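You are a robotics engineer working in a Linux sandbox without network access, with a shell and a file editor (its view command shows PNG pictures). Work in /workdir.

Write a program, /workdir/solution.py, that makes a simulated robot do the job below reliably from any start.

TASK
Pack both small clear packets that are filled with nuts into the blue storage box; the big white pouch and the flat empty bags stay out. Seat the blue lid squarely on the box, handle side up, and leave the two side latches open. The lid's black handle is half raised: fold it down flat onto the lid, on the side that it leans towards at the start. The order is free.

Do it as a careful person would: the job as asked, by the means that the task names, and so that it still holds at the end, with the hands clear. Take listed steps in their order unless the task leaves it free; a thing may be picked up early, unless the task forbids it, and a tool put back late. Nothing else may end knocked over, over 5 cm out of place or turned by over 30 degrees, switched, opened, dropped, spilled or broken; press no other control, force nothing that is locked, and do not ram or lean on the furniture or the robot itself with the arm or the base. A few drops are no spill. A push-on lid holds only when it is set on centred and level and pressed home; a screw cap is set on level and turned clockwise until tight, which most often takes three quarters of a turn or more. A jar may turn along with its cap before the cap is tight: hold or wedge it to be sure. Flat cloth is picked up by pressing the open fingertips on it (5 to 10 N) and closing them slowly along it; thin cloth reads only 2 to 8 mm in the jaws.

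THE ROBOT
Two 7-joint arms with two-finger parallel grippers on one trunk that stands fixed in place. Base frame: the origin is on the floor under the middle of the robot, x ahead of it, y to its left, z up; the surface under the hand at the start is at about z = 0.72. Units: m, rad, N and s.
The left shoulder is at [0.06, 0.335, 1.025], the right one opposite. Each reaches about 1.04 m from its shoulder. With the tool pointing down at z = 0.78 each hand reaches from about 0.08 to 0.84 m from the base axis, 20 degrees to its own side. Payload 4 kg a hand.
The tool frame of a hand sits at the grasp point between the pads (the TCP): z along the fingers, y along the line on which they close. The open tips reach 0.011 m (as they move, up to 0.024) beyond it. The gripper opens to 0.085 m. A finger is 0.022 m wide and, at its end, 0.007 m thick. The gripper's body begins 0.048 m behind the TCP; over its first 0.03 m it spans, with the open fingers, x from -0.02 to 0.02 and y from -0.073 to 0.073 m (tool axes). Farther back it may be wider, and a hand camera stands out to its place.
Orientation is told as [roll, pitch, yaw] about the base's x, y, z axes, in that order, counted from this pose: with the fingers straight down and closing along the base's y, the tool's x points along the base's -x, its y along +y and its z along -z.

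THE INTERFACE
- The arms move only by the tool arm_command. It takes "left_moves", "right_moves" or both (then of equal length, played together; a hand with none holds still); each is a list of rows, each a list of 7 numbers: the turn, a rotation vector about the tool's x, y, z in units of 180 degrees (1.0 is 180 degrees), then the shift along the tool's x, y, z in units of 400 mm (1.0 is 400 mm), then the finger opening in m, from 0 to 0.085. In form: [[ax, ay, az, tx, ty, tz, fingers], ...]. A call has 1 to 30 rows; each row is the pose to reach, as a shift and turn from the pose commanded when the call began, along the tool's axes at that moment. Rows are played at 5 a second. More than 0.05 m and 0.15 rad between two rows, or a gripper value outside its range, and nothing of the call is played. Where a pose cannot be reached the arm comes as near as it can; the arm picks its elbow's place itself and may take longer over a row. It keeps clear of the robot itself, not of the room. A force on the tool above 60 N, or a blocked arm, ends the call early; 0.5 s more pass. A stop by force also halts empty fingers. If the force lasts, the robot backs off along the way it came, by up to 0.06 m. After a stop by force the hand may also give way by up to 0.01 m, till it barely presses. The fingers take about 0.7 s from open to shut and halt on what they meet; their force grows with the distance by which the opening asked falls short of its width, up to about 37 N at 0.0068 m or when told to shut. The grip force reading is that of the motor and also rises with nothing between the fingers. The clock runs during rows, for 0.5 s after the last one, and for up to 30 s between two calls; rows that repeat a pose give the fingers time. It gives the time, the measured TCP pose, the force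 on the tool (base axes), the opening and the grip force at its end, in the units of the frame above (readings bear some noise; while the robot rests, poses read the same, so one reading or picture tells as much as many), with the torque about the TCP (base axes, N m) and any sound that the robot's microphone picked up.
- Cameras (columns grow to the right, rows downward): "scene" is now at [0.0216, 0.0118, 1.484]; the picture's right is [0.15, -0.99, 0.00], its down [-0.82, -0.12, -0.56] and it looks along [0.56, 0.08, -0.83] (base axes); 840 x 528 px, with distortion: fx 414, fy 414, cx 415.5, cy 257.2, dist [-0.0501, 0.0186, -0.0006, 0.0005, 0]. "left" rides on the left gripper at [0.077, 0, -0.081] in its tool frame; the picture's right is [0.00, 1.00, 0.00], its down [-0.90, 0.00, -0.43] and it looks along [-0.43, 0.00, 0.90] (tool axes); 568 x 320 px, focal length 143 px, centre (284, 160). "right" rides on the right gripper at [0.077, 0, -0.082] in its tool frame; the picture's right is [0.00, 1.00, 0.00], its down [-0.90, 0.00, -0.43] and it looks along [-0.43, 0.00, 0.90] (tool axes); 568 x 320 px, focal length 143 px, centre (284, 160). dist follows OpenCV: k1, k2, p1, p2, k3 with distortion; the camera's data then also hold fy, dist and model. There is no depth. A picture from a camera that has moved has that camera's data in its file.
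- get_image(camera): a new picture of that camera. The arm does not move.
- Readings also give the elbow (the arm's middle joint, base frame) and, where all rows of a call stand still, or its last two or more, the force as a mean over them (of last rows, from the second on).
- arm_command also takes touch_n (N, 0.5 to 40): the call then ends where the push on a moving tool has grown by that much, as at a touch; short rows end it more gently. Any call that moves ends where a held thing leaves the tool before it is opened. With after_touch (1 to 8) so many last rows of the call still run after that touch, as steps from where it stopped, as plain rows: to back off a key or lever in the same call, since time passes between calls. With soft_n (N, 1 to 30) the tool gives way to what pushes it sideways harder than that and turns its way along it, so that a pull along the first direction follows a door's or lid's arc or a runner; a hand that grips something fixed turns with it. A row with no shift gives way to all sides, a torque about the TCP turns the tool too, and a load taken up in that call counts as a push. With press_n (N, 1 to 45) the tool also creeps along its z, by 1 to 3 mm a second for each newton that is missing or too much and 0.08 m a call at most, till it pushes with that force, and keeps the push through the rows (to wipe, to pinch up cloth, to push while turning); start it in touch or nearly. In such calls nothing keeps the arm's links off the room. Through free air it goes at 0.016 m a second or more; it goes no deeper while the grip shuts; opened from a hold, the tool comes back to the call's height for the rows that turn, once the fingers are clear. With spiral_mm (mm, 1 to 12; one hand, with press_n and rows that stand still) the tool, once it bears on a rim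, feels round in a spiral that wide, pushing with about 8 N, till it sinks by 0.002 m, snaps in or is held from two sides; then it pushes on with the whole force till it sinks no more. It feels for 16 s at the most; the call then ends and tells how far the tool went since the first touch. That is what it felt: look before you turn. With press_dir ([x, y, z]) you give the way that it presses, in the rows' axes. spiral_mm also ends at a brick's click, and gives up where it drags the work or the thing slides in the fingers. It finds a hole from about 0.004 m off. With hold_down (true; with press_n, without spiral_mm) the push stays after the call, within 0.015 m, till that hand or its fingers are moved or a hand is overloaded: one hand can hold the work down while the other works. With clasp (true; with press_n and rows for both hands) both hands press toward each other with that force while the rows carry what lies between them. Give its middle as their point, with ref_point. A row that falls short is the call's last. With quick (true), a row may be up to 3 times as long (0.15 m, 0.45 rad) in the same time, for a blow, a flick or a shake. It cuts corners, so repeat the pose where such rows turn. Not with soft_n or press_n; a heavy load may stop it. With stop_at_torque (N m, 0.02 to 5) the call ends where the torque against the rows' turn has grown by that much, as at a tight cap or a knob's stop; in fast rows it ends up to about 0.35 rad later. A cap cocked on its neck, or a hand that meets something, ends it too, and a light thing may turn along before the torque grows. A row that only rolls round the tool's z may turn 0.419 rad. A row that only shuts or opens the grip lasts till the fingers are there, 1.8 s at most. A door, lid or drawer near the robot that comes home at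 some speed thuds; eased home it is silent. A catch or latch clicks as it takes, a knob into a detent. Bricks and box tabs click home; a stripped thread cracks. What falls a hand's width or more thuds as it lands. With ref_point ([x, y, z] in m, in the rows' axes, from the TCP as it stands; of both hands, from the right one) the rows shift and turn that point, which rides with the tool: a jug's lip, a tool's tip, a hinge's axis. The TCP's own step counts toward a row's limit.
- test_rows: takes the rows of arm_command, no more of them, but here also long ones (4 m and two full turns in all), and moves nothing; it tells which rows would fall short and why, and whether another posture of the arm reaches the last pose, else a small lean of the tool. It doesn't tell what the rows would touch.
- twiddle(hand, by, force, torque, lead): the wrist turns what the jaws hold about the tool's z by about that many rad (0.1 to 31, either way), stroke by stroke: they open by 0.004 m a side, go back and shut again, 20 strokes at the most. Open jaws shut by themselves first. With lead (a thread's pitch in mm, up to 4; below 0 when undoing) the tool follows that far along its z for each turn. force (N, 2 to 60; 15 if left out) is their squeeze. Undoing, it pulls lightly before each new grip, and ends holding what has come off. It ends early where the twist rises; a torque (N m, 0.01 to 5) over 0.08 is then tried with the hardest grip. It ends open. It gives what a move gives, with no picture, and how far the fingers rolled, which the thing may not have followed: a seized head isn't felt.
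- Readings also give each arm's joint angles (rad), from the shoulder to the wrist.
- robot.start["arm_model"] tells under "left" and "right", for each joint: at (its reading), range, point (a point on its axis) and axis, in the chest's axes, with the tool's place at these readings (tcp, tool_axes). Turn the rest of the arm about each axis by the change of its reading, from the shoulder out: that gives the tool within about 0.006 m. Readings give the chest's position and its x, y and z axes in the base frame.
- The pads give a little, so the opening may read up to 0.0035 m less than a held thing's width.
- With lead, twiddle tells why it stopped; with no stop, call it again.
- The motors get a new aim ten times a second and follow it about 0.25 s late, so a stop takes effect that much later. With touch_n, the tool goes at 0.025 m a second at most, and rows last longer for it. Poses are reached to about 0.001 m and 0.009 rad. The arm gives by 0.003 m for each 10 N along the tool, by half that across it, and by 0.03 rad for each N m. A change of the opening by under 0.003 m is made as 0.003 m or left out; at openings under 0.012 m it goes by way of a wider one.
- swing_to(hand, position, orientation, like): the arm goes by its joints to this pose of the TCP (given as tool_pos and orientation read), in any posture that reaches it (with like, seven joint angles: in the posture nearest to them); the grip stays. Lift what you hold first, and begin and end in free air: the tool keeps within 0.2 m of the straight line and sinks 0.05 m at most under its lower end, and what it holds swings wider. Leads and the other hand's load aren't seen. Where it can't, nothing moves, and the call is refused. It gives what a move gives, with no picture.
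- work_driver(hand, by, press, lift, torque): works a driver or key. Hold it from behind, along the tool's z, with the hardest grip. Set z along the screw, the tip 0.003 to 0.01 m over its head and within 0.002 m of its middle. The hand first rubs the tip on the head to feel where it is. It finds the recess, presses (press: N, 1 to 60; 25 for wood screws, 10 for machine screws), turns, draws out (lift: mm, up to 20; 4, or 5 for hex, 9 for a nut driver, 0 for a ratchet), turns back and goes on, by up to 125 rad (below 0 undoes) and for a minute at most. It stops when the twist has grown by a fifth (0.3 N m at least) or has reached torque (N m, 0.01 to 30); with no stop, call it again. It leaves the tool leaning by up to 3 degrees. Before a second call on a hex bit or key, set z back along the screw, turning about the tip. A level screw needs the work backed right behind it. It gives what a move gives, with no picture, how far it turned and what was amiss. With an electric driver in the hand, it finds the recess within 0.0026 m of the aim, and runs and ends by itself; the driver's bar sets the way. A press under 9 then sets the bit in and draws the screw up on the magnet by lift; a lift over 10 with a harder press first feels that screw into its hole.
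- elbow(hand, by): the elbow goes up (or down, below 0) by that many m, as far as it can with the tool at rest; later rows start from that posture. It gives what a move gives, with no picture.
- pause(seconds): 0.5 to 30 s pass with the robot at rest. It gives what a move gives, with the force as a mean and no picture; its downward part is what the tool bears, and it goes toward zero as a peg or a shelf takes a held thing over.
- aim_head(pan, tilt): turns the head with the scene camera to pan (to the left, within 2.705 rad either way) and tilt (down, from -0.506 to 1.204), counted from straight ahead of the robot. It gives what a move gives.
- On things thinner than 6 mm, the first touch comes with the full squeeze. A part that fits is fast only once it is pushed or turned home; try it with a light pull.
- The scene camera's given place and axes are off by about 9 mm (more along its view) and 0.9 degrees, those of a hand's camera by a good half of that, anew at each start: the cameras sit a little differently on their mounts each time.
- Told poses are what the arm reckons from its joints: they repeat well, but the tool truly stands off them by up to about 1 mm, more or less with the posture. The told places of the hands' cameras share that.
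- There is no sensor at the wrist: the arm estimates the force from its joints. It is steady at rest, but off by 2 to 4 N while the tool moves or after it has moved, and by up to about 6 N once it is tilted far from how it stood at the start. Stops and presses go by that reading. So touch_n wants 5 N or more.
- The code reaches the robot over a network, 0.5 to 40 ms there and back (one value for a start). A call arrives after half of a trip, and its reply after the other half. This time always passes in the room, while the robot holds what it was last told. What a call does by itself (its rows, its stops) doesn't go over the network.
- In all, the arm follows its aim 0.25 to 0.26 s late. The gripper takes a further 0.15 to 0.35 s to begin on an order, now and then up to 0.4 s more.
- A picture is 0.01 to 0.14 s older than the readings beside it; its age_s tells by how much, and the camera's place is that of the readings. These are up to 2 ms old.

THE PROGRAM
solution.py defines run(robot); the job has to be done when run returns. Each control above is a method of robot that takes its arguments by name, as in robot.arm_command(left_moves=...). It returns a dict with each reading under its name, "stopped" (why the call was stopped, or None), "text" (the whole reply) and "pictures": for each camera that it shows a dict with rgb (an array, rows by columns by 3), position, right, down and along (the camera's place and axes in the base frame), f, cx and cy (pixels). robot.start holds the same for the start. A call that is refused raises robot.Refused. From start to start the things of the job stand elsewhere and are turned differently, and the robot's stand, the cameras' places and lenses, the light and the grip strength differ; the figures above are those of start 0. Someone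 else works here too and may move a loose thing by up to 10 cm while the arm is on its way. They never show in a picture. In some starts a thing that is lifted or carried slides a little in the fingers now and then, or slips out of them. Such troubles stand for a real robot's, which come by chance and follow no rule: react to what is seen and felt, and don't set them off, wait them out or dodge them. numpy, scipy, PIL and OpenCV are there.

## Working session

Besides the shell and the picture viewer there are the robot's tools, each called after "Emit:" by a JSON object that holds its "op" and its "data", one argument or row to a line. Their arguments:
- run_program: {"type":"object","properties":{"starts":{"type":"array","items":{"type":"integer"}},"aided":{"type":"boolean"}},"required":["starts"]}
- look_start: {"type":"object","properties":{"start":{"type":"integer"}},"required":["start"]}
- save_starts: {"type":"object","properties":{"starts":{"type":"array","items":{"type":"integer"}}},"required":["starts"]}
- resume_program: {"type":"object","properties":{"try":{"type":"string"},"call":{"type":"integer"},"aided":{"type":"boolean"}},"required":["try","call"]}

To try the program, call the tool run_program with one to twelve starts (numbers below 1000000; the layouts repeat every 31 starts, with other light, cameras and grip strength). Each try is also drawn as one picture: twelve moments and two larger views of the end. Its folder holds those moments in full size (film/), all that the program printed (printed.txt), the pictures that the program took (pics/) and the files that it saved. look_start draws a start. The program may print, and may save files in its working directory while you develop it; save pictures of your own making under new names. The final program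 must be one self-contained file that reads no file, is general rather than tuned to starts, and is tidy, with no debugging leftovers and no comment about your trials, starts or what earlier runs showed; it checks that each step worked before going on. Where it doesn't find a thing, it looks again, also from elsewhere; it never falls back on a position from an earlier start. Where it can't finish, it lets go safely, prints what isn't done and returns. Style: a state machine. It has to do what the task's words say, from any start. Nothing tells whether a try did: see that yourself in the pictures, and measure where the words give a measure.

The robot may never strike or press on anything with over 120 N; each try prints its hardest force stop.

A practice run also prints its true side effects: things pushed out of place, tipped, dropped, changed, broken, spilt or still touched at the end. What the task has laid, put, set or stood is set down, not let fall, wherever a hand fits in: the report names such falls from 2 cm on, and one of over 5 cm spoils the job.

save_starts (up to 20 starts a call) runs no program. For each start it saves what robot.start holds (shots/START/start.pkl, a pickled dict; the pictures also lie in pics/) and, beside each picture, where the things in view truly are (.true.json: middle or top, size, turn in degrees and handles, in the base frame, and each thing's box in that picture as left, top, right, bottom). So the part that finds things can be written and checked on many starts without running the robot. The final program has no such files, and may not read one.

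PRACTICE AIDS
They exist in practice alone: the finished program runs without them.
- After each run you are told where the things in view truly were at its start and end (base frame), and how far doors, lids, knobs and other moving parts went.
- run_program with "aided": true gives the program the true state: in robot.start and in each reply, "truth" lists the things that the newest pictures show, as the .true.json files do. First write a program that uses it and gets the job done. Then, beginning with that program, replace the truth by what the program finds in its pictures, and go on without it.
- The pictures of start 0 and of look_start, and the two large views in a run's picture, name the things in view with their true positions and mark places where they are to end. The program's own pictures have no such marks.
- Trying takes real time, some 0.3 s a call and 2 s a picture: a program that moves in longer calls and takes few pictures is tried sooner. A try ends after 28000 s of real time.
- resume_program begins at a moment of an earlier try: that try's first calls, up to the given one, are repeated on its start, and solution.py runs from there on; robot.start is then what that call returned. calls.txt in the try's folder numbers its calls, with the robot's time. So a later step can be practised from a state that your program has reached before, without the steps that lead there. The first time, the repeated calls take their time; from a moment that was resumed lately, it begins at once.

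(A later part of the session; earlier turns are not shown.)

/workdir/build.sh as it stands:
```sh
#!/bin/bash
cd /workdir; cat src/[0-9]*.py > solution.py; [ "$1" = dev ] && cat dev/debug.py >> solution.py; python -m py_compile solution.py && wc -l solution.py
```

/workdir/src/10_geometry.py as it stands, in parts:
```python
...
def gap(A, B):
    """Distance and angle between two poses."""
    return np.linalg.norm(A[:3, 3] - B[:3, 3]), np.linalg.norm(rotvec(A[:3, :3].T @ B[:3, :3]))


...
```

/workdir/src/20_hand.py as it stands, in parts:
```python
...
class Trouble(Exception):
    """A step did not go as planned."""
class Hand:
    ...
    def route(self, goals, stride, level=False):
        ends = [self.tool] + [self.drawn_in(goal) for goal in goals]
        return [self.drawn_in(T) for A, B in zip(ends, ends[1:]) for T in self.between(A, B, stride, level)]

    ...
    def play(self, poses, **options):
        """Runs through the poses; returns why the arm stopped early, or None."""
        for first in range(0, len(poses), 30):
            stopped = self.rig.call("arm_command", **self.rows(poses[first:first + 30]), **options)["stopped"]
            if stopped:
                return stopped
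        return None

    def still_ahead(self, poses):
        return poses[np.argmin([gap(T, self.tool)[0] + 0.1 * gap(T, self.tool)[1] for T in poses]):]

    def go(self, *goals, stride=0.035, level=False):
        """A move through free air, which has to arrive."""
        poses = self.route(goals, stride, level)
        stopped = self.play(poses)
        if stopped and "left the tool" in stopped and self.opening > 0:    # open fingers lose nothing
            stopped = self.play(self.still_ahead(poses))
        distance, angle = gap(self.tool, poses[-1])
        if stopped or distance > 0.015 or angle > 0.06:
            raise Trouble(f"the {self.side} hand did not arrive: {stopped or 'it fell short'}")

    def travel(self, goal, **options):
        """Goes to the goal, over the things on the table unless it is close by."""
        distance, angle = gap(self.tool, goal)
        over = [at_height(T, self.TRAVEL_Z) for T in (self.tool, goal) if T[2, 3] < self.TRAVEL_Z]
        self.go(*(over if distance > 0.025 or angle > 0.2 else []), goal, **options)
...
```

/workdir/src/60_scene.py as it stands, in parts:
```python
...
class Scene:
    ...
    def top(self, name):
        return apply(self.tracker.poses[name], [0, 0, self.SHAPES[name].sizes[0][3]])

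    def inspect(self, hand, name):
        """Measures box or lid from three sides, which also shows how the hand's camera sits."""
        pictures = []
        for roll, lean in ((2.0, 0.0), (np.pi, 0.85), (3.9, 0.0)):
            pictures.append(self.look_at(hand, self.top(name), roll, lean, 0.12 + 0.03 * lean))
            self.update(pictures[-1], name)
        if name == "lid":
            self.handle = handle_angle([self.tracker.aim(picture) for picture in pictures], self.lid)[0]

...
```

```bash
cd /workdir; cat src/50_planning.py dev/debug.py; tail -40 runs/014_start5/log.txt | cut -c1-260; ls runs/014_start5
```

```text
# ---------------------------------------------------------------- planning

WIDE = 0.085               # openings of the fingers
PACKET_OPENING = 0.076
PACKET_RELEASE = 0.055
HANDLE_OPENING = 0.03
MIN_SLACK = 0.012          # how far from full stretch an arm stays
MIN_ROLL_ROOM = 0.3        # how far from its stop a wrist stays
BOX_FLOOR = 0.005
BOX_LATCHES = (0.168, 0.036, 0.005)
SEAT_HEIGHT = 0.113        # of the seated lid's foot above the box's foot

Grip = namedtuple("Grip", "cost hand held target")    # held: the thing's pose in the tool's frame


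def tip_reach(opening):
    """How far the fingertips stand out beyond the TCP."""
    return np.interp(opening, [0.0, 0.03, 0.05, 0.085], [0.024, 0.023, 0.0195, 0.011])


def block_edges(low, high, step=0.018):
    axes = [np.linspace(a, b, int((b - a) / step) + 2) for a, b in zip(low, high)]
    points = np.array(list(itertools.product(*axes)))
    return points[np.sum((points == low) | (points == high), axis=1) >= 2]


def hand_points(opening):
    """Points on the edges of blocks that hold the hand, in the tool's frame."""
    blocks = [(-0.018, 0.018, opening / 2 + 0.03, -0.045, -0.02),                    # the fingers' links
              (-0.02, 0.02, 0.065 + 1.6 * opening ** 2, -0.095, -0.045),             # knuckles
              (-0.042, 0.042, 0.033, -0.14, -0.088),                                 # body
              (-0.058, -0.03, 0.025, -0.125, -0.081),                                # camera clamp
              (0.06, 0.105, 0.022, -0.125, -0.073),                                  # camera
              (-0.046, 0.075, 0.045, -0.22, -0.135)]                                 # wrist
    fingers = block_edges((-0.011, -opening / 2 - 0.009, -0.02), (0.011, opening / 2 + 0.009, tip_reach(opening)), 0.008)
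    return np.vstack([fingers] + [block_edges((x0, -y, z0), (x1, y, z1)) for x0, x1, y, z0, z1 in blocks])


def wall_clearance(place, points, rim, height, lip, taper, ears=None):
    """The least distance of a set of points from an open container's walls and the ears at its rim."""
    x, y, z = np.moveaxis(apply(inverse(place), points), -1, 0)
    narrowing = lip + taper * np.clip(1 - z / height, 0, 1)
    inside = -outline_distance(x, y, rim[0] - narrowing, rim[1] - narrowing, 0.016)
    outside = np.minimum(outline_distance(x, y, *rim), outline_distance(x, y, *(ears or rim)))
    aside, above = np.maximum(inside, outside), z - height
    return np.where(above > 0, np.hypot(above, np.maximum(aside, 0)), aside).min(-1)


def box_clearance(box, points):
    return wall_clearance(box, points, BOX_RIM, BOX_HEIGHT, 0.01, 0.0155, BOX_LATCHES)


def tub_clearance(tub, points):
    return np.inf if tub is None else wall_clearance(tub, points, TUB_RIM, TUB_HEIGHT, 0.005, 0.009)


def level_shifts(half, step):
    shifts = plane_grid((0, 0), half, step).reshape(-1, 2)
    return np.column_stack([shifts, np.zeros(len(shifts))])


def within_limits(hand, T):
    return hand.slack(T) > MIN_SLACK and hand.roll_room(T) > MIN_ROLL_ROOM


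def least_tilt(hand, make_pose, slack=MIN_SLACK):
    """The first pose make_pose(tilt) that the hand reaches."""
    for tilt in np.radians(np.arange(0, 66, 2.5)):
        if hand.slack(make_pose(tilt)) > slack:
            return make_pose(tilt)
    raise Trouble(f"a place is out of the {hand.side} hand's reach")


def plan_packet_grip(hand, packet, box, tub, offset):
    """The tool's pose that pinches a packet, offset from its middle towards the camera; across it where there is room."""
    body = hand_points(PACKET_OPENING) + [0.0, 0.0, tip_reach(0.0) - tip_reach(PACKET_OPENING)]
    shifts = level_shifts((0.018, 0.018), 0.006)
    options = []
    for askew, tilt in itertools.product(np.radians(np.arange(0, 360, 15)), np.radians(np.arange(-15, 41, 5))):
        azimuth = yaw_of(packet) + askew
        axes = leaning(azimuth, tilt)
        aside = offset * np.cos(wrap(askew, np.pi)) ** 2 * heading(azimuth)
        T = pose(np.append(packet[:2, 3] + aside, TABLE_Z + 0.011 * abs(np.sin(tilt))) - tip_reach(0.0) * axes[:, 2], axes)
        if within_limits(hand, T):
            options.append((abs(tilt) + 0.3 * (tilt < 0) + 0.2 * abs(hand.roll(T) - np.pi) + 1.5 * abs(wrap(askew, np.pi)), T))
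    best_cost, best = np.inf, None
    for cost, T in sorted(options, key=lambda option: option[0]):
        if cost < best_cost:
            points = apply(T, body) + shifts[:, None]
            tight = np.maximum(0.014 - box_clearance(box, points), 0) + np.maximum(0.008 - tub_clearance(tub, points), 0)
            costs = cost + 40 * np.linalg.norm(shifts, axis=1) + 150 * tight
            if costs.min() < best_cost:
                best_cost, best = costs.min(), shifted(T, shifts[np.argmin(costs)])
    if best is None:
        raise Trouble("a packet is out of reach")
    return best


def plan_release(hand, box, held, floor):
    """Brings a held packet as close as can be to the height floor in the box; gives the height left and the tool's pose."""
    body = hand_points(PACKET_RELEASE)
    packet = apply(held, block_edges(-PACKET_HALF, PACKET_HALF, 0.04))
    spots = level_shifts((0.07, 0.04), 0.01) @ box[:3, :3].T
    best_cost, best = np.inf, (np.inf, None)
    for tilt, swing in itertools.product(np.radians(np.arange(0, 61, 5)), np.radians(np.arange(-75, 76, 15))):
        axes = leaning(hand.bearing(box[:3, 3]) + swing, tilt)
        for fall in np.arange(0, 0.07, 0.004):
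            cost = fall + 0.015 * tilt + 0.002 * abs(swing)
            if cost > best_cost:
                break
            T = pose(np.append(box[:2, 3], floor + PACKET_HALF[2] + fall) - axes @ held[:3, 3], axes)
            if min(apply(T, body)[:, 2].min() + 0.002, apply(T, packet)[:, 2].min() + 0.012) < floor:
                continue
            shifts = spots[hand.slack(T, spots) > MIN_SLACK]
            shifts = shifts[box_clearance(box, apply(T, packet) + shifts[:, None]) > 0.003]
            if len(shifts):
                clearance = box_clearance(box, apply(T, body) + shifts[:, None])
                costs = cost + 0.6 * np.maximum(0.015 - clearance, 0) + 0.03 * np.linalg.norm(shifts, axis=1)
                costs[clearance < 0.005] = np.inf
                if costs.min() < best_cost:
                    best_cost, best = costs.min(), (fall, shifted(T, shifts[np.argmin(costs)]))
    return best


@functools.lru_cache(maxsize=4)
def handle_grips(angle):
    """Poses of the tool in the lid's frame that grip the handle's bar, each with a cost, the cheapest first."""
    body, grips = hand_points(HANDLE_OPENING), []
    for tilt in np.radians(np.arange(0, 61, 5)):
        for azimuth, flip in itertools.product(np.radians(np.arange(0, 360 if tilt else 1, 10)), (-1, 1)):
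            z = np.append(np.sin(tilt) * heading(azimuth), -np.cos(tilt))
            y = flip * unit(np.cross([1.0, 0.0, 0.0], z))
            axes = np.column_stack([np.cross(y, z), y, z])
            for depth, along in itertools.product((0.006, 0.012), (0.0, -0.015 * np.sign(z[0]))):
                T = pose(handle_point(angle, along) - depth * z, axes)
                camera_height = apply(T, [0.077, 0.0, -0.081])[2]
                if camera_height > 0.09 and apply(T, body)[:, 2].min() > LID_HEIGHT + 0.001:
                    awkward = 0.2 * abs(z[1]) + 40 * (depth - 0.006) + 25 * abs(along)
                    grips.append((tilt + awkward - 2 * (camera_height - 0.13), T))
    return sorted(grips, key=lambda grip: grip[0])


def plan_lid_grip(hands, lid, angle, box, targets):
    """The best way to take the lid by its handle and set it down at one of the targets; its cost is infinite if none is."""
    body, best = hand_points(HANDLE_OPENING), Grip(np.inf, None, None, None)
    approach = np.vstack([body, body - [0, 0, 0.04]])
    for (cost, grip), hand, target in itertools.product(handle_grips(angle), hands, targets):
        if cost > best.cost:
            break
        start, end = lid @ grip, target @ grip
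        slack = min(hand.slack(start), hand.slack(end), hand.slack(end, 0.03 * UP))
        if slack > MIN_SLACK and within_limits(hand, start) and within_limits(hand, end):
            cost += 0.06 * abs(hand.turn(start, end)) + 4 * max(0.03 - slack, 0)
            if cost < best.cost and box_clearance(box, apply(start, approach)) > 0.012:
                best = Grip(cost, hand, inverse(grip), target)
    return best


def seats_on(box):
    return [box @ flat_pose(0, 0, SEAT_HEIGHT, yaw) for yaw in (0, np.pi)]


def way_out(lid, box):
    """The least level shift after which the lid can rise clear of the box's rim and latches."""
    if lid[2, 3] > TABLE_Z + 0.08:
        return np.zeros(3)
    rim = apply(at_height(lid, TABLE_Z + BOX_HEIGHT), LID.rings[-1])
    shifts = level_shifts((0.08, 0.08), 0.01)
    tight = np.maximum(0.015 - box_clearance(box, rim + shifts[:, None]), 0)
    return shifts[np.argmin(np.linalg.norm(shifts, axis=1) + 20 * tight + 0.2 * shifts[:, 0])]


def fingertips_on(point, azimuth, tilt):
    """The tool's pose at which the shut fingertips bear on a point from above."""
    axes = leaning(azimuth, tilt)
    bearing_point = [-0.011 * min(tilt / 0.5, 1.0) * 0.7, 0.0, tip_reach(0.0)]
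    return pose(point - axes @ bearing_point, axes)




# ======================= development wrapper =======================
import pickle, time
np.set_printoptions(precision=4, suppress=True, linewidth=170)
TRUTH = {}
def _truth(reply):
    t = reply.get('truth')
    if t:
        for x in (t['things'] if isinstance(t, dict) else t):
            TRUTH[x['name']] = x
        TRUTH['_all'] = t['things'] if isinstance(t, dict) else t
def _true_pose(name):
    t = TRUTH.get('storage box' if name == 'box' else 'storage box lid')
    if not t: return None
    return flat_pose(*t['centre'][:2], TABLE_Z if name == 'box' else t['centre'][2] - 0.01, np.radians(t['yaw']))
def _desc(T): return '(%.3f %.3f %.4f y%.1f t%.1f)' % (*T[:3, 3], np.degrees(yaw_of(T)), np.degrees(tilt_of(T)))
_N = [0]
_call = Rig.call
def call(self, name, **kw):
    r = _call(self, name, **kw); _N[0] += 1; _truth(r)
    if name == 'arm_command':
        side = 'left' if 'left_moves' in kw else 'right'
        if r['stopped'] or 'touch_n' in kw or r[side + '_grasp_force'] > 0.2:
            print('   #%d %s %s F=%s w=%.4f g=%.1f stop=%s' % (_N[0], side, _desc(self.hands[side == 'right'].tool), np.round(r[side + '_contact_force'], 1), r[side + '_grip_width'], r[side + '_grasp_force'], str(r['stopped'])[8:260].replace('the force on the tool changed by as much as was asked','TOUCH')))
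        for k in r:
            if 'sound' in k and r[k]: print('   #%d sound' % _N[0], r[k])
    return r
Rig.call = call
_accept = Tracker.accept
def accept(self, fit):
    _accept(self, fit); G = _true_pose(fit.name); T = fit.place
    print('   #%d %s %s sup %.2f %s' % (_N[0], fit.picture.camera, fit.name, fit.support, _desc(T)), '' if G is None else 'err %.1f %.1f %.1f y%.1f' % (*(1000 * (T[:3, 3] - G[:3, 3])), np.degrees(wrap(yaw_of(T) - yaw_of(G), np.pi))))
Tracker.accept = accept
def _log(name, fmt):
    f = globals()[name]
    def g(*a, **k):
        r = f(*a, **k); print('   #%d %s' % (_N[0], name), fmt(r)); return r
    globals()[name] = g
_log('nuts_in_box', lambda r: np.round(r, 3))
_log('find_tub', lambda r: (_desc(r.place), round(float(r.score), 2)))
_log('find_packets', lambda r: [(_desc(p.place), round(float(p.score), 2)) for p in r if p.score > 0.3])
def _state(s):
    f = getattr(Job, s.name.lower())
    def g(self):
        h = TRUTH.get('storage box handle', {}).get('now')
        print('#%d t=%.0f %s' % (_N[0], self.rig.last['t'], s.name), 'handle %s/%s' % (None if self.scene.handle is None else round(np.degrees(self.scene.handle)), h), [(t['centre']) for t in TRUTH.get('_all', []) if t['name'] == 'nut packet'])
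        return f(self)
    setattr(Job, s.name.lower(), g)
for s in State:
    if s is not State.DONE: _state(s)
_lp = Job.lid_plan
def lid_plan(self, hands):
    p = _lp(self, hands); print('   plan', p.hand.side, 'cost %.2f' % p.cost, 'grip', _desc(self.scene.lid @ inverse(p.held)), 'to', _desc(p.target)); return p
Job.lid_plan = lid_plan
_pk = Job.pack_packet
def pack_packet(self):
    f, T = plan_release(self.load.hand, self.scene.box, self.load.held, self.packet_floor); print('   release fall %.3f' % f, T is not None and _desc(T), 'held', self.load.held[:3, 3]); return _pk(self)
Job.pack_packet = pack_packet
_run = run
def run(robot):
    import io, contextlib, traceback
    buf = io.StringIO(); t0 = time.process_time()
    with contextlib.redirect_stdout(buf):
        try: _truth(robot.start); _run(robot)
        except Exception: traceback.print_exc(file=buf)
    text = buf.getvalue(); open('log.txt', 'w').write(text)
    print('\n'.join(l for l in text.splitlines() if l[:1] not in '# ')[-1200:]); print('calls', _N[0], 'cpu %.0f' % (time.process_time() - t0))
   #77 left lid sup 1.00 (0.420 0.029 0.7202 y-3.4 t0.2) err -0.2 -0.2 0.2 y-0.4
PICK_LID: the left hand did not arrive: it fell short
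#78 t=192 RECOVER handle 55/54.9 [[1.039, 0.082, 0.743], [1.033, 0.106, 0.755]]
#78 t=192 SURVEY handle 55/54.9 [[1.039, 0.082, 0.743], [1.033, 0.106, 0.755]]
   #80 scene lid sup 1.00 (0.420 0.029 0.7202 y-3.4 t0.2) err -0.3 -0.2 0.2 y-0.4
   #80 scene box sup 1.00 (0.971 0.127 0.7197 y-3.0 t0.1) err 0.1 -0.9 -0.3 y-0.0
   #80 find_packets [('(1.038 0.106 0.7400 y0.0 t0.0)', 0.67), ('(0.816 0.534 0.7400 y150.0 t0.0)', 0.3)]
#80 t=195 PICK_LID handle 55/54.9 [[1.039, 0.082, 0.743], [1.033, 0.106, 0.755]]
   plan left cost 0.78 grip (0.417 0.050 0.7707 y-3.4 t44.8) to (0.971 0.127 0.8327 y-3.0 t0.1)
   #82 left lid sup 0.98 (0.419 0.029 0.7199 y-3.3 t0.2) err -0.5 -0.2 -0.1 y-0.3
PICK_LID: the left hand did not arrive: it fell short
#83 t=206 RECOVER handle 55/54.9 [[1.039, 0.082, 0.743], [1.033, 0.106, 0.755]]
#83 t=206 SURVEY handle 55/54.9 [[1.039, 0.082, 0.743], [1.033, 0.106, 0.755]]
   #85 scene lid sup 1.00 (0.419 0.029 0.7199 y-3.4 t0.2) err -0.6 -0.2 -0.1 y-0.4
   #85 scene box sup 1.00 (0.971 0.127 0.7198 y-3.0 t0.1) err 0.1 -0.8 -0.2 y-0.0
   #85 find_packets [('(1.042 0.104 0.7400 y7.5 t0.0)', 0.66), ('(0.816 0.536 0.7400 y150.0 t0.0)', 0.31)]
#85 t=210 PICK_LID handle 55/54.9 [[1.039, 0.082, 0.743], [1.033, 0.106, 0.755]]
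   plan left cost 0.78 grip (0.417 0.050 0.7704 y-3.4 t44.8) to (0.971 0.127 0.8328 y-3.0 t0.1)
   #87 left lid sup 0.98 (0.419 0.029 0.7197 y-3.4 t0.2) err -0.7 -0.2 -0.3 y-0.4
PICK_LID: the left hand did not arrive: it fell short
#88 t=220 RECOVER handle 54/54.9 [[1.039, 0.082, 0.743], [1.033, 0.106, 0.755]]
#88 t=220 SURVEY handle 54/54.9 [[1.039, 0.082, 0.743], [1.033, 0.106, 0.755]]
   #90 scene lid sup 1.00 (0.419 0.029 0.7197 y-3.4 t0.2) err -0.7 -0.1 -0.3 y-0.4
   #90 scene box sup 1.00 (0.971 0.127 0.7197 y-3.0 t0.1) err 0.1 -0.8 -0.3 y-0.0
   #90 find_packets [('(1.040 0.106 0.7400 y172.5 t0.0)', 0.61), ('(0.816 0.534 0.7400 y150.0 t0.0)', 0.34)]
#90 t=225 PICK_LID handle 55/54.9 [[1.039, 0.082, 0.743], [1.033, 0.106, 0.755]]
   plan left cost 0.78 grip (0.416 0.050 0.7702 y-3.5 t44.9) to (0.971 0.127 0.8327 y-3.0 t0.1)
   #92 left lid sup 1.00 (0.419 0.029 0.7195 y-3.3 t0.2) err -0.7 -0.2 -0.5 y-0.3
PICK_LID: the left hand did not arrive: it fell short
#93 t=235 RECOVER handle 55/54.9 [[1.039, 0.082, 0.743], [1.033, 0.106, 0.755]]
#93 t=235 SURVEY handle 55/54.9 [[1.039, 0.082, 0.743], [1.033, 0.106, 0.755]]
   #95 scene lid sup 1.00 (0.419 0.029 0.7195 y-3.3 t0.2) err -0.7 -0.1 -0.5 y-0.3
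   #95 scene box sup 1.00 (0.971 0.127 0.7197 y-3.0 t0.1) err 0.1 -0.8 -0.3 y-0.0
   #95 find_packets [('(1.040 0.106 0.7400 y7.5 t0.0)', 0.63), ('(0.814 0.534 0.7400 y150.0 t0.0)', 0.3)]
#95 t=239 PICK_LID handle 56/54.9 [[1.039, 0.082, 0.743], [1.033, 0.106, 0.755]]
   plan left cost 0.78 grip (0.416 0.050 0.7704 y-3.5 t44.9) to (0.971 0.127 0.8327 y-3.0 t0.1)
   #97 left lid sup 1.00 (0.419 0.029 0.7193 y-3.3 t0.2) err -0.7 -0.1 -0.7 y-0.3
PICK_LID: the left hand did not arrive: it fell short
#98 t=250 GIVE_UP handle 54/54.9 [[1.039, 0.082, 0.743], [1.033, 0.106, 0.755]]
Not done: lid not seated, handle not folded
calls.txt
film
film.png
log.txt
pics
printed.txt
solution.py
```

```bash
cd /workdir; tail -12 runs/014_start5/calls.txt | cut -c1-400; grep -h "nuts_in_box" runs/014_start*/log.txt; for s in 5 6 27 13; do echo == $s; grep -v "^   #.* sup " runs/014_start$s/log.txt | head -70 | cut -c1-220; done | head -120
```

```text
88 220.5 s arm_command
89 224.8 s arm_command
90 224.8 s get_image
91 230.5 s arm_command
92 230.5 s get_image
93 235.1 s arm_command
94 239.3 s arm_command
95 239.3 s get_image
96 245.2 s arm_command
97 245.2 s get_image
98 249.8 s arm_command
99 254.1 s arm_command
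   #32 nuts_in_box 0.022
   #53 nuts_in_box 0.073
   #32 nuts_in_box 0.037
   #53 nuts_in_box 0.14
   #31 nuts_in_box 0.067
   #51 nuts_in_box 0.09
   #31 nuts_in_box 0.11
   #63 nuts_in_box 0.168
== 5
#1 t=1 SURVEY handle None/54.8 [[0.651, 0.189, 0.75], [0.425, 0.001, 0.73]]
   #4 find_packets [('(0.422 0.000 0.7400 y15.0 t0.0)', 0.98), ('(0.666 0.188 0.7400 y0.0 t0.0)', 0.77), ('(0.832 0.534 0.7400 y150.0 t0.0)', 0.31)]
#4 t=10 MEASURE_BOX handle 56/54.8 [[0.651, 0.189, 0.75], [0.425, 0.001, 0.73]]
#10 t=24 SURVEY handle 56/54.8 [[0.651, 0.189, 0.75], [0.425, 0.001, 0.73]]
   #12 find_packets [('(0.416 0.002 0.7400 y15.0 t0.0)', 0.99), ('(0.658 0.192 0.7400 y0.0 t0.0)', 0.78)]
#12 t=28 PICK_PACKET handle 56/54.8 [[0.651, 0.189, 0.75], [0.425, 0.001, 0.73]]
   #12 find_tub ('(0.648 0.190 0.7200 y90.0 t0.0)', 0.68)
   #13 left (0.627 0.192 0.8288 y179.9 t0.2) F=[1.8 0.4 0. ] w=0.0764 g=0.7 stop=
   #14 find_packets [('(0.640 0.188 0.7450 y0.0 t0.0)', 0.73)]
   #18 left (0.673 0.189 0.7388 y-0.0 t0.1) F=[ 0.2  1.3 -0.4] w=0.0764 g=0.4 stop=in row 15 (left hand): TOUCH; the commanded pose now lies on the row's line, as far along as the tool got
   #20 left (0.671 0.188 0.7517 y0.0 t0.3) F=[1.5 1.1 0.4] w=0.0053 g=12.9 stop=
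   #21 left (0.671 0.188 0.7918 y0.0 t0.3) F=[ 0.6 -1.  -0.3] w=0.0053 g=12.5 stop=
   #22 left (0.672 0.188 0.9498 y0.0 t0.3) F=[ 0.8  1.1 -1.2] w=0.0053 g=12.6 stop=
   release fall 0.040 (1.022 0.114 0.8111 y-12.9 t60.0) held [-0.032  0.     0.017]
#22 t=61 PACK_PACKET handle 56/54.8 [[0.654, 0.189, 0.933], [0.425, 0.001, 0.73]]
   #23 left (0.886 0.154 0.9290 y-29.6 t32.2) F=[ 2.1 -0.9  0.3] w=0.0053 g=12.6 stop=
   #25 left (1.021 0.114 0.9165 y-13.3 t59.9) F=[1.9 2.  0.2] w=0.0049 g=12.4 stop=
   #26 left (1.022 0.114 0.8157 y-12.8 t60.0) F=[2.1 0.9 0.1] w=0.0049 g=12.4 stop=
#29 t=76 CHECK_BOX handle 56/54.8 [[1.039, 0.082, 0.744], [0.425, 0.001, 0.73]]
   #31 nuts_in_box 0.067
#31 t=79 SURVEY handle 56/54.8 [[1.039, 0.082, 0.744], [0.425, 0.001, 0.73]]
   #33 find_packets [('(0.416 0.002 0.7400 y15.0 t0.0)', 0.98), ('(1.044 0.094 0.7400 y165.0 t0.0)', 0.61)]
#33 t=84 PICK_PACKET handle 57/54.8 [[1.039, 0.082, 0.744], [0.425, 0.001, 0.73]]
   #33 find_tub ('(0.650 0.188 0.7200 y90.0 t0.0)', 0.73)
   #35 find_packets [('(0.424 0.004 0.7300 y22.5 t0.0)', 0.85)]
   #38 left (0.454 0.015 0.7349 y22.2 t0.0) F=[0.2 1.4 1.5] w=0.0764 g=0.3 stop=in row 15 (left hand): TOUCH; the commanded pose now lies on the row's line, as far along as the tool got
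   #40 left (0.453 0.017 0.7478 y22.7 t0.1) F=[0.3 1.7 0.3] w=0.0042 g=13.7 stop=
   #41 left (0.452 0.017 0.7865 y22.7 t0.1) F=[ 0.4  0.5 -1.1] w=0.0042 g=13.4 stop=
   #42 left (0.452 0.016 0.9514 y22.7 t0.3) F=[0.6 0.3 0.7] w=0.0042 g=13.4 stop=
   release fall 0.028 (1.021 0.114 0.8111 y-12.9 t60.0) held [-0.032 -0.     0.017]
#42 t=109 PACK_PACKET handle 57/54.8 [[1.039, 0.082, 0.744], [0.423, 0.006, 0.931]]
   #43 left (0.886 0.154 0.9289 y-29.7 t32.4) F=[ 1.2 -0.7  0.6] w=0.0042 g=13.4 stop=
   #45 left (1.021 0.114 0.9108 y-13.3 t59.6) F=[ 2.3 -0.6  0. ] w=0.0042 g=13.5 stop=
   #46 left (1.023 0.114 0.8187 y-12.6 t60.1) F=[ 3.1 -0.6 -0.9] w=0.0042 g=13.3 stop=
#49 t=123 CHECK_BOX handle 57/54.8 [[1.039, 0.082, 0.743], [1.033, 0.106, 0.755]]
   #51 nuts_in_box 0.09
#51 t=126 SURVEY handle 57/54.8 [[1.039, 0.082, 0.743], [1.033, 0.106, 0.755]]
   #53 find_packets [('(1.030 0.116 0.7400 y22.5 t0.0)', 0.66), ('(0.818 0.536 0.7400 y150.0 t0.0)', 0.31)]
#53 t=131 PICK_LID handle 55/54.8 [[1.039, 0.082, 0.743], [1.033, 0.106, 0.755]]
   plan right cost 1.09 grip (0.976 -0.134 0.7718 y-25.2 t44.5) to (0.420 0.030 0.7200 y-3.2 t0.0)
   plan right cost 1.12 grip (0.979 -0.132 0.7706 y-22.2 t49.6) to (0.420 0.030 0.7200 y-3.1 t0.0)
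   #63 right (0.980 -0.133 0.7702 y-22.2 t49.6) F=[-2.1  1.7 -2.9] w=0.0296 g=0.1 stop=
   #64 right (0.979 -0.132 0.7708 y-22.2 t49.6) F=[-1.8  0.5 -2.9] w=0.0095 g=32.9 stop=
   #65 right (0.979 -0.132 0.7994 y-22.2 t49.6) F=[-1.5 -0.1 -5. ] w=0.0095 g=32.7 stop=
   #66 right (0.978 -0.132 0.9509 y-22.3 t49.6) F=[-0.7  0.8 -5.5] w=0.0095 g=32.9 stop=
#67 t=157 REST_LID handle 55/54.2 [[1.039, 0.082, 0.743], [1.033, 0.106, 0.755]]
   #68 right (0.415 0.047 0.9481 y-17.1 t50.3) F=[-0.9  0.9 -5.5] w=0.0095 g=32.4 stop=
   #70 right (0.415 0.050 0.8319 y-17.3 t49.6) F=[-2.4 -0.3 -4.4] w=0.0095 g=32.8 stop=
   #71 right (0.417 0.050 0.7711 y-17.8 t49.6) F=[-3.3 -0.5 -0.9] w=0.0095 g=32.9 stop=
#73 t=176 SURVEY handle 55/54.9 [[1.039, 0.082, 0.743], [1.033, 0.106, 0.755]]
   #75 find_packets [('(1.040 0.108 0.7400 y120.0 t0.0)', 0.62), ('(0.820 0.534 0.7400 y157.5 t0.0)', 0.3)]
#75 t=182 PICK_LID handle 55/54.9 [[1.039, 0.082, 0.743], [1.033, 0.106, 0.755]]
   plan left cost 0.78 grip (0.416 0.051 0.7714 y-3.5 t44.7) to (0.971 0.127 0.8329 y-3.1 t0.1)
PICK_LID: the left hand did not arrive: it fell short
#78 t=192 RECOVER handle 55/54.9 [[1.039, 0.082, 0.743], [1.033, 0.106, 0.755]]
#78 t=192 SURVEY handle 55/54.9 [[1.039, 0.082, 0.743], [1.033, 0.106, 0.755]]
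   #80 find_packets [('(1.038 0.106 0.7400 y0.0 t0.0)', 0.67), ('(0.816 0.534 0.7400 y150.0 t0.0)', 0.3)]
#80 t=195 PICK_LID handle 55/54.9 [[1.039, 0.082, 0.743], [1.033, 0.106, 0.755]]
   plan left cost 0.78 grip (0.417 0.050 0.7707 y-3.4 t44.8) to (0.971 0.127 0.8327 y-3.0 t0.1)
PICK_LID: the left hand did not arrive: it fell short
#83 t=206 RECOVER handle 55/54.9 [[1.039, 0.082, 0.743], [1.033, 0.106, 0.755]]
#83 t=206 SURVEY handle 55/54.9 [[1.039, 0.082, 0.743], [1.033, 0.106, 0.755]]
   #85 find_packets [('(1.042 0.104 0.7400 y7.5 t0.0)', 0.66), ('(0.816 0.536 0.7400 y150.0 t0.0)', 0.31)]
#85 t=210 PICK_LID handle 55/54.9 [[1.039, 0.082, 0.743], [1.033, 0.106, 0.755]]
   plan left cost 0.78 grip (0.417 0.050 0.7704 y-3.4 t44.8) to (0.971 0.127 0.8328 y-3.0 t0.1)
PICK_LID: the left hand did not arrive: it fell short
#88 t=220 RECOVER handle 54/54.9 [[1.039, 0.082, 0.743], [1.033, 0.106, 0.755]]
#88 t=220 SURVEY handle 54/54.9 [[1.039, 0.082, 0.743], [1.033, 0.106, 0.755]]
   #90 find_packets [('(1.040 0.106 0.7400 y172.5 t0.0)', 0.61), ('(0.816 0.534 0.7400 y150.0 t0.0)', 0.34)]
#90 t=225 PICK_LID handle 55/54.9 [[1.039, 0.082, 0.743], [1.033, 0.106, 0.755]]
== 6
#1 t=1 SURVEY handle None/54.8 [[0.6, 0.139, 0.75], [0.297, 0.194, 0.73]]
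   #4 find_packets [('(0.300 0.192 0.7400 y142.5 t0.0)', 0.99), ('(0.614 0.136 0.7400 y0.0 t0.0)', 0.8), ('(0.762 0.482 0.7400 y150.0 t0.0)', 0.32)]
#4 t=10 MEASURE_BOX handle 56/54.8 [[0.6, 0.139, 0.75], [0.297, 0.194, 0.73]]
#10 t=23 SURVEY handle 56/54.8 [[0.6, 0.139, 0.75], [0.297, 0.194, 0.73]]
   #12 find_packets [('(0.294 0.194 0.7400 y142.5 t0.0)', 0.98), ('(0.608 0.142 0.7400 y0.0 t0.0)', 0.8), ('(0.748 0.490 0.7400 y150.0 t0.0)', 0.32)]
#12 t=28 PICK_PACKET handle 56/54.8 [[0.6, 0.139, 0.75], [0.297, 0.194, 0.73]]
   #12 find_tub ('(0.598 0.140 0.7200 y90.0 t0.0)', 0.7)
   #13 left (0.576 0.142 0.8290 y179.9 t0.2) F=[ 1.  -1.4  2.2] w=0.0764 g=0.6 stop=
   #14 find_packets [('(0.592 0.138 0.7450 y0.0 t0.0)', 0.71)]
   #18 left (0.623 0.139 0.7393 y0.4 t4.9) F=[-0.5 -0.8  2.9] w=0.0764 g=0.7 stop=in row 15 (left hand): TOUCH; the commanded pose now lies on the row's line, as far along as the tool got
   #20 left (0.621 0.138 0.7519 y-0.1 t5.4) F=[ 0.7 -0.6  2.2] w=0.0072 g=5.3 stop=
   #21 left (0.622 0.138 0.7919 y-0.1 t5.4) F=[ 1.2 -0.8 -0.3] w=0.0072 g=4.7 stop=
   #22 left (0.622 0.138 0.9500 y-0.0 t5.4) F=[1.2 0.3 0. ] w=0.0072 g=5.4 stop=
   release fall 0.012 (0.932 0.114 0.7774 y-15.3 t35.0) held [-0.0314  0.      0.0152]
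#22 t=59 PACK_PACKET handle 56/54.8 [[0.604, 0.135, 0.931], [0.297, 0.194, 0.73]]
   #23 left (0.829 0.133 0.9386 y-30.7 t22.4) F=[0.3 0.7 0.1] w=0.0072 g=5.3 stop=
   #25 left (0.923 0.116 0.9234 y-15.4 t35.1) F=[ 0.6 -0.8  2.1] w=0.0072 g=4.7 stop=
   #26 left (0.930 0.114 0.7741 y-15.4 t34.9) F=[0.8 0.1 0.5] w=0.0072 g=4.8 stop=
#29 t=74 CHECK_BOX handle 56/54.8 [[0.931, 0.114, 0.736], [0.297, 0.194, 0.73]]
   #31 nuts_in_box 0.11
#31 t=76 SURVEY handle 56/54.8 [[0.931, 0.114, 0.736], [0.297, 0.194, 0.73]]
   #33 find_packets [('(0.292 0.192 0.7400 y142.5 t0.0)', 0.98), ('(0.748 0.490 0.7400 y150.0 t0.0)', 0.31)]
#33 t=80 PICK_PACKET handle 55/54.8 [[0.931, 0.114, 0.736], [0.297, 0.194, 0.73]]
   #33 find_tub ('(0.530 -0.002 0.7200 y90.0 t0.0)', 0.35)
   #35 find_packets [('(0.296 0.194 0.7300 y142.5 t0.0)', 0.93)]
   #38 left (0.323 0.175 0.7362 y-37.3 t0.5) F=[1.8 0.3 4.5] w=0.0768 g=1.2 stop=in row 15 (left hand): TOUCH; the commanded pose now lies on the row's line, as far along as the tool got
   #40 left (0.321 0.175 0.7485 y-37.6 t0.5) F=[ 1.3 -0.2  0. ] w=0.0000 g=22.4 stop=
   #41 left (0.320 0.174 0.7688 y-37.6 t0.5) F=[ 0.7 -1.1  1.2] w=0.0000 g=26.5 stop=in row 3 (left hand): the held thing left the tool; the commanded pose is now the measured one
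PICK_PACKET: the left hand did not arrive: stopped in row 3 (left hand): the held thing left the tool; the commanded pose is now the measured one
#41 t=96 RECOVER handle 55/54.8 [[0.931, 0.114, 0.736], [0.327, 0.209, 0.729]]
   #42 left (0.320 0.174 0.9510 y-37.7 t0.3) F=[ 0.4 -1.5 -0.3] w=0.0000 g=26.9 stop=
#42 t=98 SURVEY handle 55/54.8 [[0.931, 0.114, 0.736], [0.327, 0.209, 0.729]]
   #43 left (0.330 0.469 1.0189 y-38.8 t0.1) F=[ 0.8 -0.6  1.1] w=0.0000 g=26.2 stop=
   #44 find_packets [('(0.322 0.208 0.7400 y142.5 t0.0)', 0.97), ('(0.748 0.490 0.7400 y150.0 t0.0)', 0.31)]
#44 t=100 PICK_PACKET handle 55/54.8 [[0.931, 0.114, 0.736], [0.327, 0.209, 0.729]]
   #44 find_tub ('(0.562 0.014 0.7200 y90.0 t0.0)', 0.44)
   #46 find_packets [('(0.328 0.208 0.7300 y150.0 t0.0)', 0.89)]
   #49 left (0.356 0.192 0.7368 y-29.9 t0.1) F=[1.5 0.4 7.9] w=0.0676 g=2.8 stop=in row 15 (left hand): TOUCH; the commanded pose now lies on the row's line, as far along as the tool got
   #50 left (0.355 0.192 0.7467 y-29.9 t0.1) F=[0.6 0.  0.4] w=0.0760 g=0.1 stop=in row 1 (left hand): the held thing left the tool; the commanded pose is now the measured one
   #52 left (0.356 0.192 0.7509 y-29.9 t0.2) F=[0.9 1.5 3.4] w=0.0016 g=27.3 stop=
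   #53 left (0.356 0.192 0.7900 y-29.9 t0.2) F=[ 1.2 -0.1 -1.5] w=0.0016 g=27.2 stop=
   #54 left (0.356 0.193 0.9502 y-29.9 t0.2) F=[ 1.8  0.8 -0.4] w=0.0016 g=27.9 stop=
   release fall 0.016 (0.931 0.115 0.7953 y-15.3 t35.0) held [-0.032  0.     0.017]
#54 t=121 PACK_PACKET handle 55/54.8 [[0.931, 0.114, 0.736], [0.329, 0.209, 0.922]]
   #55 left (0.830 0.132 0.9387 y-31.0 t22.4) F=[1.8 0.1 1.8] w=0.0016 g=27.1 stop=
   #57 left (0.922 0.116 0.9244 y-15.4 t35.2) F=[ 1.3 -1.   0.6] w=0.0016 g=27.5 stop=
   #58 left (0.930 0.115 0.7897 y-15.1 t34.9) F=[ 1.5 -0.9  0.8] w=0.0016 g=27.3 stop=
#61 t=137 CHECK_BOX handle 55/54.8 [[0.931, 0.114, 0.736], [0.912, 0.111, 0.752]]
```

```bash
cd /workdir; python - <<'EOF'
import re
p='src/60_scene.py'; s=open(p).read()
s=s.replace('''        pictures = []
        for roll, lean in ((2.0, 0.0), (np.pi, 0.85), (3.9, 0.0)):
''','''        pictures = []
        slant = np.interp(np.linalg.norm(self.top(name)[:2] - hand.shoulder[:2]), [0.45, 0.7], [0.0, 0.85])
        for roll, lean in ((2.0, 0.0), (np.pi, slant), (3.9, 0.0)):
''')
open(p,'w').write(s)
p='src/20_hand.py'; s=open(p).read()
s=s.replace('''        poses = self.route(goals, stride, level)
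        stopped = self.play(poses)
        if stopped and "left the tool" in stopped and self.opening > 0:    # open fingers lose nothing
            stopped = self.play(self.still_ahead(poses))
        distance, angle = gap(self.tool, poses[-1])
        if stopped or distance > 0.015 or angle > 0.06:
            raise Trouble(f"the {self.side} hand did not arrive: {stopped or 'it fell short'}")
''','''        poses = self.route(goals, stride, level)
        for _ in range(2):
            stopped = self.play(poses)
            distance, angle = gap(self.tool, poses[-1])
            if not stopped and distance < 0.015 and angle < 0.06:
                return
            harmless = not stopped or (self.opening > 0 and "left the tool" in stopped)    # open fingers lose nothing
            if not harmless:
                break
            poses = self.still_ahead(poses)
        raise Trouble(f"the {self.side} hand did not arrive: {stopped or 'it fell short'}")
''')
open(p,'w').write(s)
EOF
grep -h -A4 "FOLD_HANDLE" runs/01[23]_start*/log.txt | cut -c1-200 | head -60; ./build.sh dev
```

```text
#99 t=208 FOLD_HANDLE handle 62/60.2 []
   #100 left (0.817 0.099 0.9487 y14.8 t22.5) F=[ 1.2 -0.3  1.5] w=0.0000 g=24.3 stop=
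   #101 left (0.867 0.096 0.9310 y-16.8 t27.3) F=[ 1.6 -1.8  0.3] w=0.0000 g=23.5 stop=
   #102 left (0.847 0.094 0.8771 y-16.9 t27.9) F=[ 1.  -2.3  4. ] w=0.0000 g=23.9 stop=
   #103 left (0.848 0.094 0.9163 y-17.0 t27.8) F=[ 1.8 -0.2 -0.3] w=0.0000 g=23.8 stop=
--
#107 t=224 FOLD_HANDLE handle 17/-0.0 []
   #108 left (0.818 0.099 0.9494 y14.8 t22.2) F=[ 1.7 -0.7  1.1] w=0.0000 g=25.3 stop=
   #109 left (0.851 0.095 0.9092 y-16.7 t25.1) F=[ 1.3 -0.7  0.9] w=0.0000 g=25.9 stop=
   #110 left (0.850 0.094 0.8774 y-17.2 t25.3) F=[-0.2 -1.3  6.2] w=0.0000 g=26.2 stop=
   #111 left (0.849 0.095 0.9129 y-17.2 t25.0) F=[ 2.  -1.  -0.3] w=0.0000 g=25.4 stop=
--
#115 t=240 FOLD_HANDLE handle 16/-0.0 []
   #116 left (0.819 0.100 0.9505 y14.8 t22.3) F=[ 2.1 -0.7  0.7] w=0.0000 g=18.7 stop=
   #117 left (0.851 0.095 0.9089 y-16.7 t25.0) F=[ 1.6 -1.1  0.3] w=0.0000 g=18.9 stop=
   #118 left (0.851 0.093 0.8776 y-17.2 t25.5) F=[-0.8 -1.3  8.5] w=0.0000 g=18.7 stop=
   #119 left (0.850 0.093 0.9095 y-17.2 t25.0) F=[ 2.5 -0.6 -0.9] w=0.0000 g=18.5 stop=
--
#123 t=256 FOLD_HANDLE handle 15/-0.0 []
   #124 left (0.820 0.100 0.9500 y15.0 t22.6) F=[ 1.3 -0.3 -0.7] w=0.0000 g=25.1 stop=
   #125 left (0.852 0.095 0.9080 y-16.8 t24.9) F=[ 1.5 -1.9  2.8] w=0.0000 g=25.3 stop=
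   #126 left (0.851 0.094 0.8773 y-17.0 t25.4) F=[-1.8  0.2 11.6] w=0.0000 g=22.0 stop=
   #127 left (0.851 0.094 0.9067 y-17.0 t24.8) F=[ 0.5 -0.8 -0.8] w=0.0000 g=24.6 stop=
--
#131 t=271 FOLD_HANDLE handle 18/-0.0 []
   #132 left (0.820 0.098 0.9490 y14.9 t22.5) F=[ 1.2 -0.9  1.2] w=0.0000 g=22.6 stop=
   #133 left (0.852 0.094 0.9099 y-16.9 t25.0) F=[ 1.6 -1.8  0.8] w=0.0000 g=22.3 stop=
   #134 left (0.853 0.094 0.8773 y-16.8 t25.8) F=[-1.9  0.2 13. ] w=0.0000 g=21.8 stop=
   #135 left (0.852 0.093 0.9032 y-16.9 t25.1) F=[ 1.8 -0.5  0.7] w=0.0000 g=22.7 stop=
--
#139 t=288 FOLD_HANDLE handle 19/-0.0 []
   #140 left (0.821 0.099 0.9491 y15.1 t22.6) F=[ 0.9 -2.   0.7] w=0.0000 g=23.7 stop=
   #141 left (0.853 0.094 0.9097 y-16.8 t25.0) F=[ 2.  -1.4  1.7] w=0.0000 g=23.7 stop=
   #142 left (0.853 0.093 0.8766 y-16.8 t26.1) F=[-0.6 -1.9 15.5] w=0.0000 g=21.9 stop=
   #143 left (0.852 0.094 0.9013 y-16.9 t25.1) F=[ 2.8 -1.5 -1.1] w=0.0000 g=24.0 stop=
FOLD_HANDLE: the left hand did not arrive: out of reach
#143 t=296 RECOVER handle 19/-0.0 []
#143 t=296 SURVEY handle 19/-0.0 []
   #144 left (0.331 0.470 1.0216 y-39.0 t0.2) F=[ 0.  -1.9  0.2] w=0.0000 g=23.7 stop=
   #145 scene lid sup 0.62 (0.892 0.093 0.8325 y90.5 t0.2) err -5.2 1.4 -0.5 y0.5
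--
#149 t=314 FOLD_HANDLE handle 12/-0.0 []
   #150 left (0.821 0.099 0.9461 y15.3 t25.4) F=[ 2.3 -2.1  1.9] w=0.0000 g=19.0 stop=
   #151 left (0.856 0.094 0.9068 y-16.6 t24.7) F=[ 1.  -1.6  2.1] w=0.0000 g=19.3 stop=
   #152 left (0.858 0.094 0.8779 y-16.9 t26.2) F=[-3.9 -0.3 20.5] w=0.0000 g=21.8 stop=
   #153 left (0.857 0.093 0.8965 y-16.9 t25.1) F=[ 2.7 -1.7  0.7] w=0.0000 g=19.2 stop=
FOLD_HANDLE: the left hand did not arrive: out of reach
#153 t=323 RECOVER handle 12/-0.0 []
#153 t=323 SURVEY handle 12/-0.0 []
   #154 left (0.330 0.471 1.0201 y-39.1 t0.4) F=[ 0.8 -1.5 -0.3] w=0.0000 g=18.6 stop=
   #155 scene lid sup 0.61 (0.896 0.093 0.8324 y90.5 t0.2) err -2.7 0.8 -0.6 y0.5
--
#159 t=341 FOLD_HANDLE handle 15/-0.0 []
   #160 left (0.822 0.101 0.9463 y15.6 t25.2) F=[ 1.9 -0.3  1.1] w=0.0000 g=25.7 stop=
   #161 left (0.858 0.093 0.9096 y-16.9 t24.9) F=[ 1.  -0.7  2.1] w=0.0000 g=25.4 stop=
   #162 left (0.859 0.093 0.8775 y-16.9 t26.3) F=[-3.4  0.2 22.5] w=0.0000 g=21.5 stop=
   #163 left (0.857 0.093 0.8935 y-16.9 t25.0) F=[ 2.4 -0.9  1.1] w=0.0000 g=25.5 stop=
FOLD_HANDLE: the left hand did not arrive: out of reach
#163 t=350 RECOVER handle 15/-0.0 []
#163 t=350 SURVEY handle 15/-0.0 []
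1366 solution.py
```

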